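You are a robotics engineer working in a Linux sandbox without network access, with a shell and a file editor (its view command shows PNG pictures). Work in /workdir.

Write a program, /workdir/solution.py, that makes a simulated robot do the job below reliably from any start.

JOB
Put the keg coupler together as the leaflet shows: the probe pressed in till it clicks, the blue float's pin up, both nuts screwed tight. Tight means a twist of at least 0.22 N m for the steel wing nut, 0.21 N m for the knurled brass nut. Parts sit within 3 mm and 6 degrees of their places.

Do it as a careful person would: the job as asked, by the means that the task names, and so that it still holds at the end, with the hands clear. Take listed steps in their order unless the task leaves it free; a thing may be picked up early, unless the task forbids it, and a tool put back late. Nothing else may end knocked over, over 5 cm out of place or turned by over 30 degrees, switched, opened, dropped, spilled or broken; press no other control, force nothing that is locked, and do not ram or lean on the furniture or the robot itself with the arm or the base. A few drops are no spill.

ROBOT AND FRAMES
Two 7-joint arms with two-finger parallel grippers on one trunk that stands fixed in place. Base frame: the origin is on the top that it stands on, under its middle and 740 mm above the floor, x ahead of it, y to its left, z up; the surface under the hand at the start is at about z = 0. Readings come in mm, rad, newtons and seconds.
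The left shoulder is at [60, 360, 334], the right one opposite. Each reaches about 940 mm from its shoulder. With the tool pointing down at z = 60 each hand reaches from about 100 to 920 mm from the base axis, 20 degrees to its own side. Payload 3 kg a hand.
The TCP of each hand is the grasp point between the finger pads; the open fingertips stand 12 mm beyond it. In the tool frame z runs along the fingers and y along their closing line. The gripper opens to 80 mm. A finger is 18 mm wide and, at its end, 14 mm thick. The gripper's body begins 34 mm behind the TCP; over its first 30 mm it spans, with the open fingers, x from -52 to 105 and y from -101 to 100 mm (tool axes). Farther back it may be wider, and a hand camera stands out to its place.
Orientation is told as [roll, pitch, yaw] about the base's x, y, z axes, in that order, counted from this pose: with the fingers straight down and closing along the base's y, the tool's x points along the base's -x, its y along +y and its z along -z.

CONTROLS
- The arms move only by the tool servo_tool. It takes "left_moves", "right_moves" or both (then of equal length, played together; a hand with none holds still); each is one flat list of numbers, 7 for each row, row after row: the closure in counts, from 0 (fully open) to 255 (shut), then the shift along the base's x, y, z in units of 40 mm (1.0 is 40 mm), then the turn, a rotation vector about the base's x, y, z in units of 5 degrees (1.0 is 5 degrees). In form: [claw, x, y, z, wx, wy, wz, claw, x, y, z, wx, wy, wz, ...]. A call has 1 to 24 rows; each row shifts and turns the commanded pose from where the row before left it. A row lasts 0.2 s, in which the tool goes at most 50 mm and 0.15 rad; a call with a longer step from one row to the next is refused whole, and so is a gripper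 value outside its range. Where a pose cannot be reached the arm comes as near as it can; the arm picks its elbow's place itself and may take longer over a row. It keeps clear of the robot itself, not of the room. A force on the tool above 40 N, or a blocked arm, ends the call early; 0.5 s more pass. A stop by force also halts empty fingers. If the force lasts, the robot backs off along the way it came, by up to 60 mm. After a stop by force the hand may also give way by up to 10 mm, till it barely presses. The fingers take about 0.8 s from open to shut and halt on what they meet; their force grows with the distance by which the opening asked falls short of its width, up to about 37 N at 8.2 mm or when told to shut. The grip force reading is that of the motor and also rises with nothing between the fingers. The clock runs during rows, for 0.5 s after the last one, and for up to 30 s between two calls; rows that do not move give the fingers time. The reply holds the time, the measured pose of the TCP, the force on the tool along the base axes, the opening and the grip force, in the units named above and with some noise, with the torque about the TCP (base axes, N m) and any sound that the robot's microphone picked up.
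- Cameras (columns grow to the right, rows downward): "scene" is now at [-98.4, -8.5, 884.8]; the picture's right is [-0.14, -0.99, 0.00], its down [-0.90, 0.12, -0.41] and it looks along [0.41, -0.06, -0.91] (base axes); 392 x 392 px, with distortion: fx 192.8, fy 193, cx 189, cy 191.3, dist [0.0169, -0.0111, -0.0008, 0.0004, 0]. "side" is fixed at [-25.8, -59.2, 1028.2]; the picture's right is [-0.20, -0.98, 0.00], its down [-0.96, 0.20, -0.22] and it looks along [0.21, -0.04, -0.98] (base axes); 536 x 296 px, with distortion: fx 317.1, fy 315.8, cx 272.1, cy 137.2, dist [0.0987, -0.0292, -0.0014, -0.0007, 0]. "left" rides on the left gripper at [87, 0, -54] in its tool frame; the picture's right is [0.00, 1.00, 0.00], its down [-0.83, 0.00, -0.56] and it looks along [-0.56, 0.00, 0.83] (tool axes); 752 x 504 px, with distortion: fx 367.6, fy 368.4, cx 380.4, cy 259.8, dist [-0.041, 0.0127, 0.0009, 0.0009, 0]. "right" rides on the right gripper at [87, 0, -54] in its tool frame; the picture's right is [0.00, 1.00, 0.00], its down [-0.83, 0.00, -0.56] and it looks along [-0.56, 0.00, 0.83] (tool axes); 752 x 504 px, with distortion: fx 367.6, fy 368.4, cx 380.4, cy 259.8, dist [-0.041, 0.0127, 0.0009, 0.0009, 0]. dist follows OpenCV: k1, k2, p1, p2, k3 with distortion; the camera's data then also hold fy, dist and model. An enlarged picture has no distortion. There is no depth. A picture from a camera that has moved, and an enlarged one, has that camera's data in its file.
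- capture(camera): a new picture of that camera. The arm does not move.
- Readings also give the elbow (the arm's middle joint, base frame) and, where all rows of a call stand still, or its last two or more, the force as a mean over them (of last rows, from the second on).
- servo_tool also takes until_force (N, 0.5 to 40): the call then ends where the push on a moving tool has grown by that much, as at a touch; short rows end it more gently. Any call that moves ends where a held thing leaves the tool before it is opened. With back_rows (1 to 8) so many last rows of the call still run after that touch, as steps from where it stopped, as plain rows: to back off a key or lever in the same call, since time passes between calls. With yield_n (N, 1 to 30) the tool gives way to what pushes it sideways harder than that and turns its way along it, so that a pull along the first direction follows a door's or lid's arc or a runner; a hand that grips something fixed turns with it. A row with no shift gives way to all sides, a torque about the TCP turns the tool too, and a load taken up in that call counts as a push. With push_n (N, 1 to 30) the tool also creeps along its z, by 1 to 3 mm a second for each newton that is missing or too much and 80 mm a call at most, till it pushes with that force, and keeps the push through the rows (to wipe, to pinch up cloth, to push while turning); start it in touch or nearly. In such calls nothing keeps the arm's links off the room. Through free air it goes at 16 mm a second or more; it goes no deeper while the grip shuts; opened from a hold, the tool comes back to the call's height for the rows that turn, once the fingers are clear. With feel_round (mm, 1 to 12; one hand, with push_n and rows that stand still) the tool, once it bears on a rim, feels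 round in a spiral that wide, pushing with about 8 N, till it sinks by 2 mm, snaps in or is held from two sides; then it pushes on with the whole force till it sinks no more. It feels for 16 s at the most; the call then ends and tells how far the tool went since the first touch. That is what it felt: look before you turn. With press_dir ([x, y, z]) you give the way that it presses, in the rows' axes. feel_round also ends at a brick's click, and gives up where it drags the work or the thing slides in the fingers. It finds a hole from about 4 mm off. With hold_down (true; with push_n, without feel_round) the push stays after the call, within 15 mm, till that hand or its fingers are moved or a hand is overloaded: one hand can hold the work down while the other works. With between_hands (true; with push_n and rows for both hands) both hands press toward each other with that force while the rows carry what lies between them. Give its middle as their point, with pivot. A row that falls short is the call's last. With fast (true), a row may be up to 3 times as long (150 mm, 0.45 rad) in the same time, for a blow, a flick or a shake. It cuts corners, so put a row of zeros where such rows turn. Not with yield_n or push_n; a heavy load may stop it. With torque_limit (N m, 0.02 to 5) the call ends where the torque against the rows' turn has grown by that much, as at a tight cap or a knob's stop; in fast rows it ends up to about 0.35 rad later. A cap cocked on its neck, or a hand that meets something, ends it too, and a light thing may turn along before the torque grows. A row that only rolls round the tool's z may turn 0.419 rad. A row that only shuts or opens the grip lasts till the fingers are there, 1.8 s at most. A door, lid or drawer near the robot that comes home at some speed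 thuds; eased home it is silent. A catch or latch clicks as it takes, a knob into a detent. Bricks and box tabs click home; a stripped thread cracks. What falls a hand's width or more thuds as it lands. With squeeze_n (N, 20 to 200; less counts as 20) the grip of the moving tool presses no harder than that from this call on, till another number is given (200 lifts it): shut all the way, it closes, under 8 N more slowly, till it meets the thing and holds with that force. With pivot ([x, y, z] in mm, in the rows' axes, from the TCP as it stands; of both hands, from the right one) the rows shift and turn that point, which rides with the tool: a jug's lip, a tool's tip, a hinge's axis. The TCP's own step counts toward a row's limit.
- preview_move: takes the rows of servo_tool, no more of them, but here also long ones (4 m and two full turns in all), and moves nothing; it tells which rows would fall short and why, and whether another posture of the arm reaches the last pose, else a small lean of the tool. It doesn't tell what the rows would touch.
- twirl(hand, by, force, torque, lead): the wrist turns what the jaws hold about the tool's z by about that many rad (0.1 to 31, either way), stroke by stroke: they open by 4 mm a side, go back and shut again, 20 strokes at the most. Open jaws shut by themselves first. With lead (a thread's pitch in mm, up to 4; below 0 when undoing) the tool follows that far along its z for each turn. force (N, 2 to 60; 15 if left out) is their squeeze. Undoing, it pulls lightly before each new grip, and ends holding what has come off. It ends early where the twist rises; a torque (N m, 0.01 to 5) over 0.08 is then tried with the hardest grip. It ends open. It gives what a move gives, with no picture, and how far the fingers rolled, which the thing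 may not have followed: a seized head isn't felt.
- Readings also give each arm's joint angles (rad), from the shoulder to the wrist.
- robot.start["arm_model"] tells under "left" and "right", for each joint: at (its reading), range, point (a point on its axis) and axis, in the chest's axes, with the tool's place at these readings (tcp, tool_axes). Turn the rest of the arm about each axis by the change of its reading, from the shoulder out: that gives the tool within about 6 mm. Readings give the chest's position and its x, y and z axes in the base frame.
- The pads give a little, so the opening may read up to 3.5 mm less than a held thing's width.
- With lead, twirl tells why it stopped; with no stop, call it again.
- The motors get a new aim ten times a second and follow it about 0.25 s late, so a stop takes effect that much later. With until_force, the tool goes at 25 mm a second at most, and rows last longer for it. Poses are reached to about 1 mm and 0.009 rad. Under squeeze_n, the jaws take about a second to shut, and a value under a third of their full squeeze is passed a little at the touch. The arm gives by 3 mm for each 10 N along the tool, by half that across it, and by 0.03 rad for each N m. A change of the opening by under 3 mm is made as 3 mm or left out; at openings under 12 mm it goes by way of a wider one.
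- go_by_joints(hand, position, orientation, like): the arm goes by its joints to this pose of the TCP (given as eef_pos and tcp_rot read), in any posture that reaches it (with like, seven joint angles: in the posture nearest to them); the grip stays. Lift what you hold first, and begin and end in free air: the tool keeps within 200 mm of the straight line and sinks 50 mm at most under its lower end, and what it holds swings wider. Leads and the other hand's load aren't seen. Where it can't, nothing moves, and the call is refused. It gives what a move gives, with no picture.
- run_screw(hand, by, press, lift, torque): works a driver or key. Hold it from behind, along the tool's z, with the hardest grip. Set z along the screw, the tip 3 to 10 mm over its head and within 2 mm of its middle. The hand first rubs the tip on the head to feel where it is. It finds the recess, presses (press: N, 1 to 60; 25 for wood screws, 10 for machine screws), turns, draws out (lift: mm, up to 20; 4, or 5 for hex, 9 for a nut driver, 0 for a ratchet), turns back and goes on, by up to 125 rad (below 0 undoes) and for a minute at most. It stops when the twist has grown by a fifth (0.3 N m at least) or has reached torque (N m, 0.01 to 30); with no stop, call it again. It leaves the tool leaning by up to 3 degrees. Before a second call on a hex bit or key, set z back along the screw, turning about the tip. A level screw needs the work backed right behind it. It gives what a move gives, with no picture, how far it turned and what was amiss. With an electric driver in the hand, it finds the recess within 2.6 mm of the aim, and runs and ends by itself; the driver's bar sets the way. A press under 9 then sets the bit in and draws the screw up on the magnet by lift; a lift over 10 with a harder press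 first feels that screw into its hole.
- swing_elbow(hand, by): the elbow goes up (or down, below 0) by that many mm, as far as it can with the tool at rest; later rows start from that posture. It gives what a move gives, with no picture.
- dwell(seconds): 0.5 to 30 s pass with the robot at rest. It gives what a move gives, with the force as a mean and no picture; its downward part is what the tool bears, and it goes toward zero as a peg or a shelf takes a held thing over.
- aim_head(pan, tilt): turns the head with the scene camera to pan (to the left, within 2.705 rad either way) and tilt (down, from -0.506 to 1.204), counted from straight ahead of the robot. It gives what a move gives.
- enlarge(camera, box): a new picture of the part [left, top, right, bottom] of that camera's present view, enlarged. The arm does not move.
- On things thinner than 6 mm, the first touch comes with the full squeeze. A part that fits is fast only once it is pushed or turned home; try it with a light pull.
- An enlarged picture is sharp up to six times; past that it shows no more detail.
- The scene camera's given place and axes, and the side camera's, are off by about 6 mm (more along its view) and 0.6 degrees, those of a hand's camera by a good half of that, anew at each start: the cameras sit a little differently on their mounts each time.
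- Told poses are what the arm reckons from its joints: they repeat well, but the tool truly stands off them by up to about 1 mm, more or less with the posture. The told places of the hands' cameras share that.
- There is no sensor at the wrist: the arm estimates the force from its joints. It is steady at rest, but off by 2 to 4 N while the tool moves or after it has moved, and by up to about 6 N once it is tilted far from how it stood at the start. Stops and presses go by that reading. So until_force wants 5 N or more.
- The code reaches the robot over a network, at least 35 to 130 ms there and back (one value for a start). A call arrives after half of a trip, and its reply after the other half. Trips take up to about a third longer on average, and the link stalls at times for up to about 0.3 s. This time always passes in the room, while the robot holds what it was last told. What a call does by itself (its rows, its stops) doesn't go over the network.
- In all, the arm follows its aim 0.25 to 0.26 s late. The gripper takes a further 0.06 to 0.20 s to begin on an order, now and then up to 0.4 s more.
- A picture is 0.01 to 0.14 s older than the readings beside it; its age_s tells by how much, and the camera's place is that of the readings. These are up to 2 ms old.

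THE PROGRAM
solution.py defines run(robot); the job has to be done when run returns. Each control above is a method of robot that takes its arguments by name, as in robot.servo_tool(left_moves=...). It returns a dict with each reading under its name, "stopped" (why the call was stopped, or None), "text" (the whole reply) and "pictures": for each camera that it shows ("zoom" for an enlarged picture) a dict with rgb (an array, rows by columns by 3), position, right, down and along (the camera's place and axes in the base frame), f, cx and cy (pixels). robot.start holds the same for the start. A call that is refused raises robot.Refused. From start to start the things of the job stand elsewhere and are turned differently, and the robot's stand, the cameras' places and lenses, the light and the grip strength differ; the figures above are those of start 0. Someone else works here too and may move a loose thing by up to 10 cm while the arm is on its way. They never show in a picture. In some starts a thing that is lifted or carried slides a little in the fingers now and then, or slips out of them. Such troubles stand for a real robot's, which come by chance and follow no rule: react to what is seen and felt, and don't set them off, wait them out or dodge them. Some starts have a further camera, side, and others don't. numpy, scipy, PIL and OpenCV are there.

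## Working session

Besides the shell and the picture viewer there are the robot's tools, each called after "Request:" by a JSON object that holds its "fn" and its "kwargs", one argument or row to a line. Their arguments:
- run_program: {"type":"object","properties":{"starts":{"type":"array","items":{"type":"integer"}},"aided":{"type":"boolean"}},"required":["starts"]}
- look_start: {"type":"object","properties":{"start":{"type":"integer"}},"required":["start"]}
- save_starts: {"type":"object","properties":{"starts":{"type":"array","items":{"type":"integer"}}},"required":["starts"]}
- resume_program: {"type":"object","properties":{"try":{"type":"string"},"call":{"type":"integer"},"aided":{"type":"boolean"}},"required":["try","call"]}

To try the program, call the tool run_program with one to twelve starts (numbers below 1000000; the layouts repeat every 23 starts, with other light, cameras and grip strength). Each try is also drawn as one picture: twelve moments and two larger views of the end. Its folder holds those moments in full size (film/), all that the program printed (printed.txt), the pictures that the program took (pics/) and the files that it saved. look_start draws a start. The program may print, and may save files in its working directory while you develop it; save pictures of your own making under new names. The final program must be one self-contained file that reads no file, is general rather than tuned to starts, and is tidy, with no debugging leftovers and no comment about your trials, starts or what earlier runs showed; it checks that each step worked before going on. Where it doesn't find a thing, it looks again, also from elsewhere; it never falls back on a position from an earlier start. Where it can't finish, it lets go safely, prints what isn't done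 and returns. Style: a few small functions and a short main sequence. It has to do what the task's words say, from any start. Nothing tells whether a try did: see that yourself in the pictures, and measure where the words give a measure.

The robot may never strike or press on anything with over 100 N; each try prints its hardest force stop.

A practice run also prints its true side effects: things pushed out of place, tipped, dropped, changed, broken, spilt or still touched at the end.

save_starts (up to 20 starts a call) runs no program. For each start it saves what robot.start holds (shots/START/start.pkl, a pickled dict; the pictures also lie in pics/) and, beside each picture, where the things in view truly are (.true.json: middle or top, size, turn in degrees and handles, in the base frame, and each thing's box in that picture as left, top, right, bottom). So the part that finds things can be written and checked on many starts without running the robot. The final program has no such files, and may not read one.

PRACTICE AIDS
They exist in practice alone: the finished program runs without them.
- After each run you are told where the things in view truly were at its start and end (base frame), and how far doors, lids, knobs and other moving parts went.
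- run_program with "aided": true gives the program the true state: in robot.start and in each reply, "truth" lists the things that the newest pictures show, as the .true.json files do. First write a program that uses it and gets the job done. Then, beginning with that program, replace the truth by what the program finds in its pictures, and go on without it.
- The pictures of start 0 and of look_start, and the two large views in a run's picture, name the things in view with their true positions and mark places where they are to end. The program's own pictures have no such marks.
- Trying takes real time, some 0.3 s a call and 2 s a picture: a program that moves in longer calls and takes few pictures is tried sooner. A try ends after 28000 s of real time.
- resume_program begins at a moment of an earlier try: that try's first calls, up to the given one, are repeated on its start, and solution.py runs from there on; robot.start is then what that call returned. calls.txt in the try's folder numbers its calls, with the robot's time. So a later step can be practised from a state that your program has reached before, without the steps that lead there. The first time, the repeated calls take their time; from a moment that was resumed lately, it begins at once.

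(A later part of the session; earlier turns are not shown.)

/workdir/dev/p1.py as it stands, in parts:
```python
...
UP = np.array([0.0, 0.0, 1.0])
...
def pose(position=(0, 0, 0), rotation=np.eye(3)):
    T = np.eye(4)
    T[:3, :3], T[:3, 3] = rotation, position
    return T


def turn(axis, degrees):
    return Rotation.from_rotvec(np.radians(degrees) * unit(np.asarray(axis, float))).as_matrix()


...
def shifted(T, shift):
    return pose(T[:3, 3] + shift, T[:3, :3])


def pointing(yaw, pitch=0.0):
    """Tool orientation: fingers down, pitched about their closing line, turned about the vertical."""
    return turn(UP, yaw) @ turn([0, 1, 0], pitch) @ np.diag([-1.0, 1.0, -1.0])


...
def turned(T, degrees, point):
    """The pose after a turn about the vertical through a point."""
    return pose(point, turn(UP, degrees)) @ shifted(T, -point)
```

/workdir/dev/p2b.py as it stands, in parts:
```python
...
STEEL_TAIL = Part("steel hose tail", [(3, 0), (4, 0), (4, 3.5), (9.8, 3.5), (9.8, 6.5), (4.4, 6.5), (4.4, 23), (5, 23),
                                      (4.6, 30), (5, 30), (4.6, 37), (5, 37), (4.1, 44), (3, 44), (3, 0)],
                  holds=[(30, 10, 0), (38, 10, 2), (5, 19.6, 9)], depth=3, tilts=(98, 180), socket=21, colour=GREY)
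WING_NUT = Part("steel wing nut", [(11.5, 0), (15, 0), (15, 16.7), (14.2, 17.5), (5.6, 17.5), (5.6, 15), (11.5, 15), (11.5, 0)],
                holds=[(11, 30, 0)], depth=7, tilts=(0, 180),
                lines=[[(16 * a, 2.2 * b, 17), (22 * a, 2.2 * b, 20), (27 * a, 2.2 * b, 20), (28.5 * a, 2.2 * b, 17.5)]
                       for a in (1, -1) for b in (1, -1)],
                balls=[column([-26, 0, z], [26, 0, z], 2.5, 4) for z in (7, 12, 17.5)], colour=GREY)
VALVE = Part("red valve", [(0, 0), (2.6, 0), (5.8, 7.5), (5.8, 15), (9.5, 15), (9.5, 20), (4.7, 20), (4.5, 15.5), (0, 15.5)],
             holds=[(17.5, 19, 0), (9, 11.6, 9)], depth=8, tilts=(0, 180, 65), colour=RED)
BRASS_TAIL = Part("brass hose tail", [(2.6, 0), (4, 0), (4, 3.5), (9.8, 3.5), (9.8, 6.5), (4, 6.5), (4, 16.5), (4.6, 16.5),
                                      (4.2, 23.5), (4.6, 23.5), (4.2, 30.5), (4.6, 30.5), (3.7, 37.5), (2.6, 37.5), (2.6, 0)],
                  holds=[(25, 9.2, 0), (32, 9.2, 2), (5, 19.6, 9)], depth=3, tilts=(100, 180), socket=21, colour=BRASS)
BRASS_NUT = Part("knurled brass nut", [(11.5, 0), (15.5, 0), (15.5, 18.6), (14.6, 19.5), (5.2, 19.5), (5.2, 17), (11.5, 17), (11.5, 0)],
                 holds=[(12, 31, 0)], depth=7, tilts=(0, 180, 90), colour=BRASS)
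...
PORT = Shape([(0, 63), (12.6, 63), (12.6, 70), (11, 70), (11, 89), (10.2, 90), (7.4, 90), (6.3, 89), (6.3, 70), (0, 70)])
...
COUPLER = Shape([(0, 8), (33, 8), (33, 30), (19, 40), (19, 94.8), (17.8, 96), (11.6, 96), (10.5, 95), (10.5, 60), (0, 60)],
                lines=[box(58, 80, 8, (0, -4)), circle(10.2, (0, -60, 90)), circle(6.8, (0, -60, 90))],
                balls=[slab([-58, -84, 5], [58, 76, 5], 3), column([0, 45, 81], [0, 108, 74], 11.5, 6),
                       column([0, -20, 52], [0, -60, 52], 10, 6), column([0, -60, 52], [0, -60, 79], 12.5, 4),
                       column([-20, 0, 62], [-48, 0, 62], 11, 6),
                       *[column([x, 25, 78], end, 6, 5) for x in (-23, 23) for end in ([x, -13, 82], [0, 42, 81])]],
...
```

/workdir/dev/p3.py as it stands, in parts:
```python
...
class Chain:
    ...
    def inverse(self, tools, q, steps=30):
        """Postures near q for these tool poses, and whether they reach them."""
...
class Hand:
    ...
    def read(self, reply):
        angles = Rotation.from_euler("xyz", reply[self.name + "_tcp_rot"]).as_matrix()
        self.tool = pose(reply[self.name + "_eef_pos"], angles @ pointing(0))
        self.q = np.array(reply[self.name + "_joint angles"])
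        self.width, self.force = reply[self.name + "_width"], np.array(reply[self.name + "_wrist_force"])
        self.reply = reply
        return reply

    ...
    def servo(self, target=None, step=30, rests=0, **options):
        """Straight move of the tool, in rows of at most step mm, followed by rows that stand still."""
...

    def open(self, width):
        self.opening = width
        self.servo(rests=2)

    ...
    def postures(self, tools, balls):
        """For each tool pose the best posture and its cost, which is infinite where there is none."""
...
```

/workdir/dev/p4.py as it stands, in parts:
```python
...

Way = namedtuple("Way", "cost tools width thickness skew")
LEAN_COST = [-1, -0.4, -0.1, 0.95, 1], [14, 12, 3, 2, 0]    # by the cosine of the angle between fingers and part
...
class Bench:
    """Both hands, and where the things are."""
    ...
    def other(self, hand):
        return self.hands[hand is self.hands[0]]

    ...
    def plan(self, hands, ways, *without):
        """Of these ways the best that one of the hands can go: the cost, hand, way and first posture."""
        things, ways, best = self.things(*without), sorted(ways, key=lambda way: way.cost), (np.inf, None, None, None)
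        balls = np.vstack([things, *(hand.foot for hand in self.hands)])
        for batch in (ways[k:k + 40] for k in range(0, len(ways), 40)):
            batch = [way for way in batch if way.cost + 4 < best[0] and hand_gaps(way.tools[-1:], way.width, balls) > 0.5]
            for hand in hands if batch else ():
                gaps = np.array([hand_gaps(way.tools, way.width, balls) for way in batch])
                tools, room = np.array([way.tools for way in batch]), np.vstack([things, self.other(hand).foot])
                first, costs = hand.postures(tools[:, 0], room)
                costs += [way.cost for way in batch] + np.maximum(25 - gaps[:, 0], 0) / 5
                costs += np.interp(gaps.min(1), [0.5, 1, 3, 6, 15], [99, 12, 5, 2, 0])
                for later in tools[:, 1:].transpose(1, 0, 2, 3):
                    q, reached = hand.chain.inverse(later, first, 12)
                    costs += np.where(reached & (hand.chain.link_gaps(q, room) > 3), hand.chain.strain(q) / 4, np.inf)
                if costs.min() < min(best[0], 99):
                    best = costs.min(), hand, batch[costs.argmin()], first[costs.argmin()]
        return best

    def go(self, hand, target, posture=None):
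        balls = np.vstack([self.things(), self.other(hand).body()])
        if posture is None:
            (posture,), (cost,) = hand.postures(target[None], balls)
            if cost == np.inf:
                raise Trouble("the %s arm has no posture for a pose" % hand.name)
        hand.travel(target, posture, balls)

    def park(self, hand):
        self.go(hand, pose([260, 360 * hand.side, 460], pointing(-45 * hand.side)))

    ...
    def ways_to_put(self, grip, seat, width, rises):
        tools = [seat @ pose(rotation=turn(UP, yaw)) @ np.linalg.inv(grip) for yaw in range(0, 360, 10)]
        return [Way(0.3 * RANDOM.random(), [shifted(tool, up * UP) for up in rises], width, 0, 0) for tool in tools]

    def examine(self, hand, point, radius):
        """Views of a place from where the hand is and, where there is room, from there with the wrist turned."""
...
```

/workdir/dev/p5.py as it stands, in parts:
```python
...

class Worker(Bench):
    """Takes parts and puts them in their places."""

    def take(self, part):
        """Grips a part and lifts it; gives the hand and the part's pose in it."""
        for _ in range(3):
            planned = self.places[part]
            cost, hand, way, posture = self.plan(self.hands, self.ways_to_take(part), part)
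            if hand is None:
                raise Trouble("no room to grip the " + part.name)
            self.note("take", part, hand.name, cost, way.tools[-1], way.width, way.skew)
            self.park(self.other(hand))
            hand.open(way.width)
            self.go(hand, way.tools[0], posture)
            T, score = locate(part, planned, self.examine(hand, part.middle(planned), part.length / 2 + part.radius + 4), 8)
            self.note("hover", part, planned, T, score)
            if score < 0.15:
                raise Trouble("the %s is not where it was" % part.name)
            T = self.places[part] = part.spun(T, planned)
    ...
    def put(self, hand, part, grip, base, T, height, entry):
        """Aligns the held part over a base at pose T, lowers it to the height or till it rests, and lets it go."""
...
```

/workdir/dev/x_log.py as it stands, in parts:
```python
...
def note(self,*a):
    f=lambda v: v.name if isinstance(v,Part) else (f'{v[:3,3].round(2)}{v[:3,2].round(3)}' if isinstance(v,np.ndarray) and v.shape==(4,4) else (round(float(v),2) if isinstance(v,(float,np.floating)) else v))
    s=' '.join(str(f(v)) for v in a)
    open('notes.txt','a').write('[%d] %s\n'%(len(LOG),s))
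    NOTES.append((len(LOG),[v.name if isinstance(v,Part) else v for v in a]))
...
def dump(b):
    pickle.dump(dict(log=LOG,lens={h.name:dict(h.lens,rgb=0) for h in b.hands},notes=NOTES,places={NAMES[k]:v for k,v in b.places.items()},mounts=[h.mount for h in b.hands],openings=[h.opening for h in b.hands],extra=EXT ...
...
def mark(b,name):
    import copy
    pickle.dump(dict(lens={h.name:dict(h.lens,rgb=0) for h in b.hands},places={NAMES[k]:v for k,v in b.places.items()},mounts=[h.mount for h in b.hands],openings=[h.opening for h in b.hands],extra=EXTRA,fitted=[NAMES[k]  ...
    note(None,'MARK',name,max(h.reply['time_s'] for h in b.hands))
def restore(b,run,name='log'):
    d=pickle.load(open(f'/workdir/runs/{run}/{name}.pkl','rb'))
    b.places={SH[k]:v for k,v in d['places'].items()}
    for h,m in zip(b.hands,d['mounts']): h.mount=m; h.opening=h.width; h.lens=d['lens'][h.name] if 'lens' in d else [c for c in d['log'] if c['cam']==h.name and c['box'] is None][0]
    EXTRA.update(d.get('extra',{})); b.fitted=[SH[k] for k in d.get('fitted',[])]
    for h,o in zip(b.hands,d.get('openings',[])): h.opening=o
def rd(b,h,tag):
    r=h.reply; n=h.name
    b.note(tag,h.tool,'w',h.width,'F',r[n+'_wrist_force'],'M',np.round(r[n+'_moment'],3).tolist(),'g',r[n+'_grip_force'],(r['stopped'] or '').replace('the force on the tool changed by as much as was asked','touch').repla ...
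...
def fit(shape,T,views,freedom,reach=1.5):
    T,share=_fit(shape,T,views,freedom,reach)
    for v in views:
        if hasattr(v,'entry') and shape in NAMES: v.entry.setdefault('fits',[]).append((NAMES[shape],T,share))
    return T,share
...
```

```bash
cd /workdir/dev && tail -1 ../runs/020_start5/calls.txt; cat > x1.py <<'E'
Bench.rd=rd
def run(robot):
    b=Worker(robot); restore(b,'020_start5'); L,R=b.hands; h=L
    try:
        for k in range(8):
            h.servo(h.tool@pose(rotation=turn(UP,3)),rests=3); rd(b,h,'step'); b.note(h.q[6]*57.3)
            if 'heard' in h.reply['text']: break
    finally: dump(b)
E
./mk x_log.py x1.py
```

```text
278 485.8 s servo_tool
```

Request:
{"fn": "resume_program", "kwargs": {
  "try": "020_start5",
  "call": 278
}}

```text
start 5: the program ran to its end; ended at 498 s after 8 calls; force stops 0; side effects: kc wing nut is still touched; picture: runs/021_start5/film.png
truly, at the start (base frame, mm): blue check float middle [313.0, 250.0, 13.0], turned -28.0 degrees; black seal middle [216.0, 144.0, 28.0], turned 81.0 degrees; steel hose tail middle [314.0, -280.0, 43.0], turned 99.0 degrees; red gas valve middle [178.0, -29.0, 10.0], turned 103.0 degrees; brass hose tail middle [322.0, -329.0, 39.0], turned 99.0 degrees; steel probe middle [200.0, 46.0, 13.0], turned -145.0 degrees; steel wing nut middle [476.0, 119.0, 10.0], turned 5.0 degrees; knurled brass nut middle [450.0, -256.0, 10.0], turned 63.0 degrees; leaflet middle [612.0, -263.0, 133.0], turned -92.0 degrees; beer parts holder middle [224.0, 193.0, 16.0], turned -99.0 degrees; gas parts holder middle [314.0, -280.0, 17.0], turned -81.0 degrees; black linen tray middle [440.0, -660.0, 18.0], turned -90.0 degrees
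truly, at the end (base frame, mm): steel hose tail middle [329.0, -50.0, 144.0], turned 110.0 degrees; red gas valve middle [178.0, -29.0, 10.0], turned 103.0 degrees; brass hose tail middle [322.0, -329.0, 39.0], turned 99.0 degrees; steel probe middle [330.0, -50.0, 82.0], turned -35.0 degrees; steel wing nut middle [330.0, -50.0, 125.0], turned 12.0 degrees; knurled brass nut middle [450.0, -256.0, 10.0], turned 63.0 degrees; gas parts holder middle [314.0, -280.0, 17.0], turned -81.0 degrees; beer parts holder middle [224.0, 193.0, 16.0], turned -99.0 degrees; leaflet middle [612.0, -263.0, 133.0], turned -92.0 degrees
```

```bash
cd /workdir/dev && cat ../runs/021_start5/notes.txt | cut -c1-220
```

```text
[0] step [330.1 -49.8 137.1][-0. -0. -1.] w 29.1 F [-1.0, -1.8, 0.8] M [0.18, -0.04, 0.66] g 30.0  
[0] 42.0
[0] step [330.1 -49.8 137.1][-0. -0. -1.] w 29.1 F [-1.4, -1.5, 0.5] M [0.15, -0.22, 0.71] g 30.0  
[0] 39.42
[0] step [330.1 -49.8 137.1][-0. -0. -1.] w 29.1 F [-1.0, -0.8, 1.0] M [0.09, -0.15, 0.71] g 29.7  
[0] 36.5
[0] step [330.1 -49.8 137.1][-0.  0. -1.] w 29.1 F [-1.2, -1.1, 0.8] M [0.08, -0.1, 0.87] g 29.9  
[0] 33.81
[0] step [330.1 -49.8 137.1][-0.  0. -1.] w 29.1 F [-0.6, -1.0, 1.4] M [0.11, 0.08, 0.91] g 30.0  
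[0] 31.0
[0] step [330.1 -49.8 137.1][-0.01  0.   -1.  ] w 29.4 F [-0.5, -0.9, 1.4] M [0.05, 0.13, 1.11] g 29.8  
[0] 28.19
[0] step [330.1 -49.8 137.1][-0.   -0.01 -1.  ] w 29.4 F [-0.6, -1.2, 1.0] M [0.13, 0.0, 1.3] g 29.6  
[0] 25.5
[0] step [330.1 -49.8 137.1][-0. -0. -1.] w 29.4 F [-0.2, -1.1, 1.3] M [0.21, 0.07, 1.34] g 29.8  
[0] 22.92
```

```bash
cd /workdir/dev && python3 - <<'E'
s=open('p4.py').read()
s=s.replace('''                first, costs = hand.postures(tools[:, 0], room)
''','''                first, costs = hand.postures(tools[:, 0], room)
                q = first
''').replace("hand.chain.inverse(later, first, 12)","hand.chain.inverse(later, q, 10)")
s=s.replace('Way = namedtuple("Way", "cost tools width thickness skew")','Way = namedtuple("Way", "cost tools width thickness turn", defaults=(0, 0))')
s=s.replace("for up in rises], width, 0, 0)","for up in rises], width)")
open('p4.py','w').write(s)
s=open('p5.py').read().replace("way.skew","way.turn")
s+='''
    def tighten(self, nut, height):
        """Screws a nut down stroke by stroke, till it resists with well over the twist that counts as tight."""
        T = self.places[nut]
        centre, width = np.r_[T[:2, 3], height + nut.length + 3.5], 44 if nut.round else 76
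        ways = [Way(240 / stroke, [pose(centre + 45 * UP, pointing(yaw))] +
                    [pose(centre, pointing(yaw - part * stroke)) for part in np.linspace(0, 1, 7)], width, turn=stroke)
                for yaw in range(0, 360, 10) for stroke in ((180, 120, 90, 60, 40) if nut.round else (180,))]
        cost, hand, way, posture = self.plan(self.hands, ways, nut)
        self.note("screw", hand.name, cost, way.turn, way.tools[1][:3, 0], posture)
        self.park(self.other(hand))
        hand.open(width)
        self.go(hand, way.tools[0], posture)
        wings = way.tools[1][:3, 0] @ T[:3, :2]
        done = 0 if nut.round else np.degrees(np.arctan2(wings[1], wings[0])) % 180
        hand.roll(done)
        hand.servo(way.tools[1] @ pose(rotation=turn(UP, done)), step=5, rests=1, until_force=10)
        for _ in range(int(1800 / way.turn)):
            hand.open(0)
            self.rd(hand, "grip")
            while done < way.turn - 3:
                done += hand.roll(way.turn - done, PITCH, torque_limit=0.35)
                self.rd(hand, "turned %d" % done)
                for _ in range(int(min(6, (way.turn - done) / 3))):
                    done += hand.roll(3, rests=2)
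                    self.rd(hand, " step")
                    if hand.twist > 0.55:
                        hand.open(width)
                        hand.servo(shifted(hand.tool, 45 * UP), rests=1)
                        self.note("after", *fit(nut, shifted(T, (height - T[2, 3]) * UP) if nut.round else pose([*T[:2, 3], height], hand.tool[:3, :3] @ pointing(0)), self.examine(hand, centre - 12 * UP, 32), np.diag([1, 1, 3, 0.02, 0.02, 0.2]), 2))
                        self.places[nut] = pose([*T[:2, 3], height], hand.tool[:3, :3] @ pointing(0))
                        return
            hand.open(width)
            hand.roll(-done)
            hand.servo(way.tools[1], rests=1)
            done = 0
'''
s=s.replace("class Worker(Bench):","PITCH = 1.81\n\n\nclass Worker(Bench):")
open('p5.py','w').write(s)
s=open('p3.py').read()
s=s.replace('''        self.reply = reply
''','''        self.reply, self.twist = reply, -reply[self.name + "_moment"] @ self.tool[:3, 2] if 0 else -np.dot(reply[self.name + "_moment"], self.tool[:3, 2])
''').replace('''-reply[self.name + "_moment"] @ self.tool[:3, 2] if 0 else ''','')
s=s.replace('''    def open(self, width):''','''    def roll(self, degrees, pitch=0, **options):
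        """Turns the tool about its own z, following a thread of this pitch; tells how far it turned."""
        start, half = self.tool, degrees / 2
        for part in (1, 2) if abs(degrees) > 120 else (2,):
            if self.servo(start @ pose(part * half * pitch / 360 * UP, turn(UP, part * half)), **options)["stopped"]:
                break
        x, y = self.tool[:3, 0] @ start[:3, :2]
        return (np.degrees(np.arctan2(y, x)) - half + 180) % 360 + half - 180

    def open(self, width):''')
open('p3.py','w').write(s)
E
cat > x1.py <<'E'
Bench.rd=rd
def run(robot):
    b=Worker(robot); restore(b,'018_start5','wing'); L,R=b.hands
    try:
        b.tighten(WING_NUT,116); mark(b,'wing')
        b.places[STEEL_TAIL][2,3]=122
        P=b.places[COUPLER]@pose([0,-60,0])
        h,G=b.take(VALVE)
        b.places[VALVE]=b.put(h,VALVE,G,PORT,P,75,90); mark(b,'valve')
        h,G=b.take(BRASS_TAIL)
        b.places[BRASS_TAIL]=b.put(h,BRASS_TAIL,G,VALVE,b.places[VALVE],91.5,95); mark(b,'tail')
        h,G=b.take(BRASS_NUT)
        b.places[BRASS_NUT]=b.put(h,BRASS_NUT,G,BRASS_TAIL,b.places[BRASS_TAIL],86,129); mark(b,'nut')
        b.tighten(BRASS_NUT,82); mark(b,'done')
    finally: dump(b)
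E
./mk x_log.py x1.py
```

```text
(no output)
```

Request:
{"fn": "resume_program", "kwargs": {
  "try": "018_start5",
  "call": 228
}}

```text
start 5: the program ran to its end; ended at 1087 s after 454 calls; force stops 1, the hardest at 40 N; side effects: none; picture: runs/022_start5/film.png
truly, at the start (base frame, mm): blue check float middle [313.0, 250.0, 13.0], turned -28.0 degrees; black seal middle [216.0, 144.0, 28.0], turned 81.0 degrees; steel hose tail middle [314.0, -280.0, 43.0], turned 99.0 degrees; red gas valve middle [178.0, -29.0, 10.0], turned 103.0 degrees; brass hose tail middle [322.0, -329.0, 39.0], turned 99.0 degrees; steel probe middle [200.0, 46.0, 13.0], turned -145.0 degrees; steel wing nut middle [476.0, 119.0, 10.0], turned 5.0 degrees; knurled brass nut middle [450.0, -256.0, 10.0], turned 63.0 degrees; leaflet middle [612.0, -263.0, 133.0], turned -92.0 degrees; beer parts holder middle [224.0, 193.0, 16.0], turned -99.0 degrees; gas parts holder middle [314.0, -280.0, 17.0], turned -81.0 degrees; black linen tray middle [440.0, -660.0, 18.0], turned -90.0 degrees
truly, at the end (base frame, mm): steel hose tail middle [329.0, -50.0, 144.0], turned 110.0 degrees; red gas valve middle [330.0, -109.0, 85.0], turned 86.0 degrees; brass hose tail middle [330.0, -109.0, 109.0], turned 116.0 degrees; steel probe middle [330.0, -50.0, 82.0], turned -35.0 degrees; steel wing nut middle [330.0, -50.0, 126.0], turned 24.0 degrees; knurled brass nut middle [330.0, -110.0, 92.0], turned 3.0 degrees; gas parts holder middle [314.0, -280.0, 17.0], turned -81.0 degrees; leaflet middle [612.0, -263.0, 133.0], turned -92.0 degrees; beer parts holder middle [224.0, 193.0, 16.0], turned -99.0 degrees
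```

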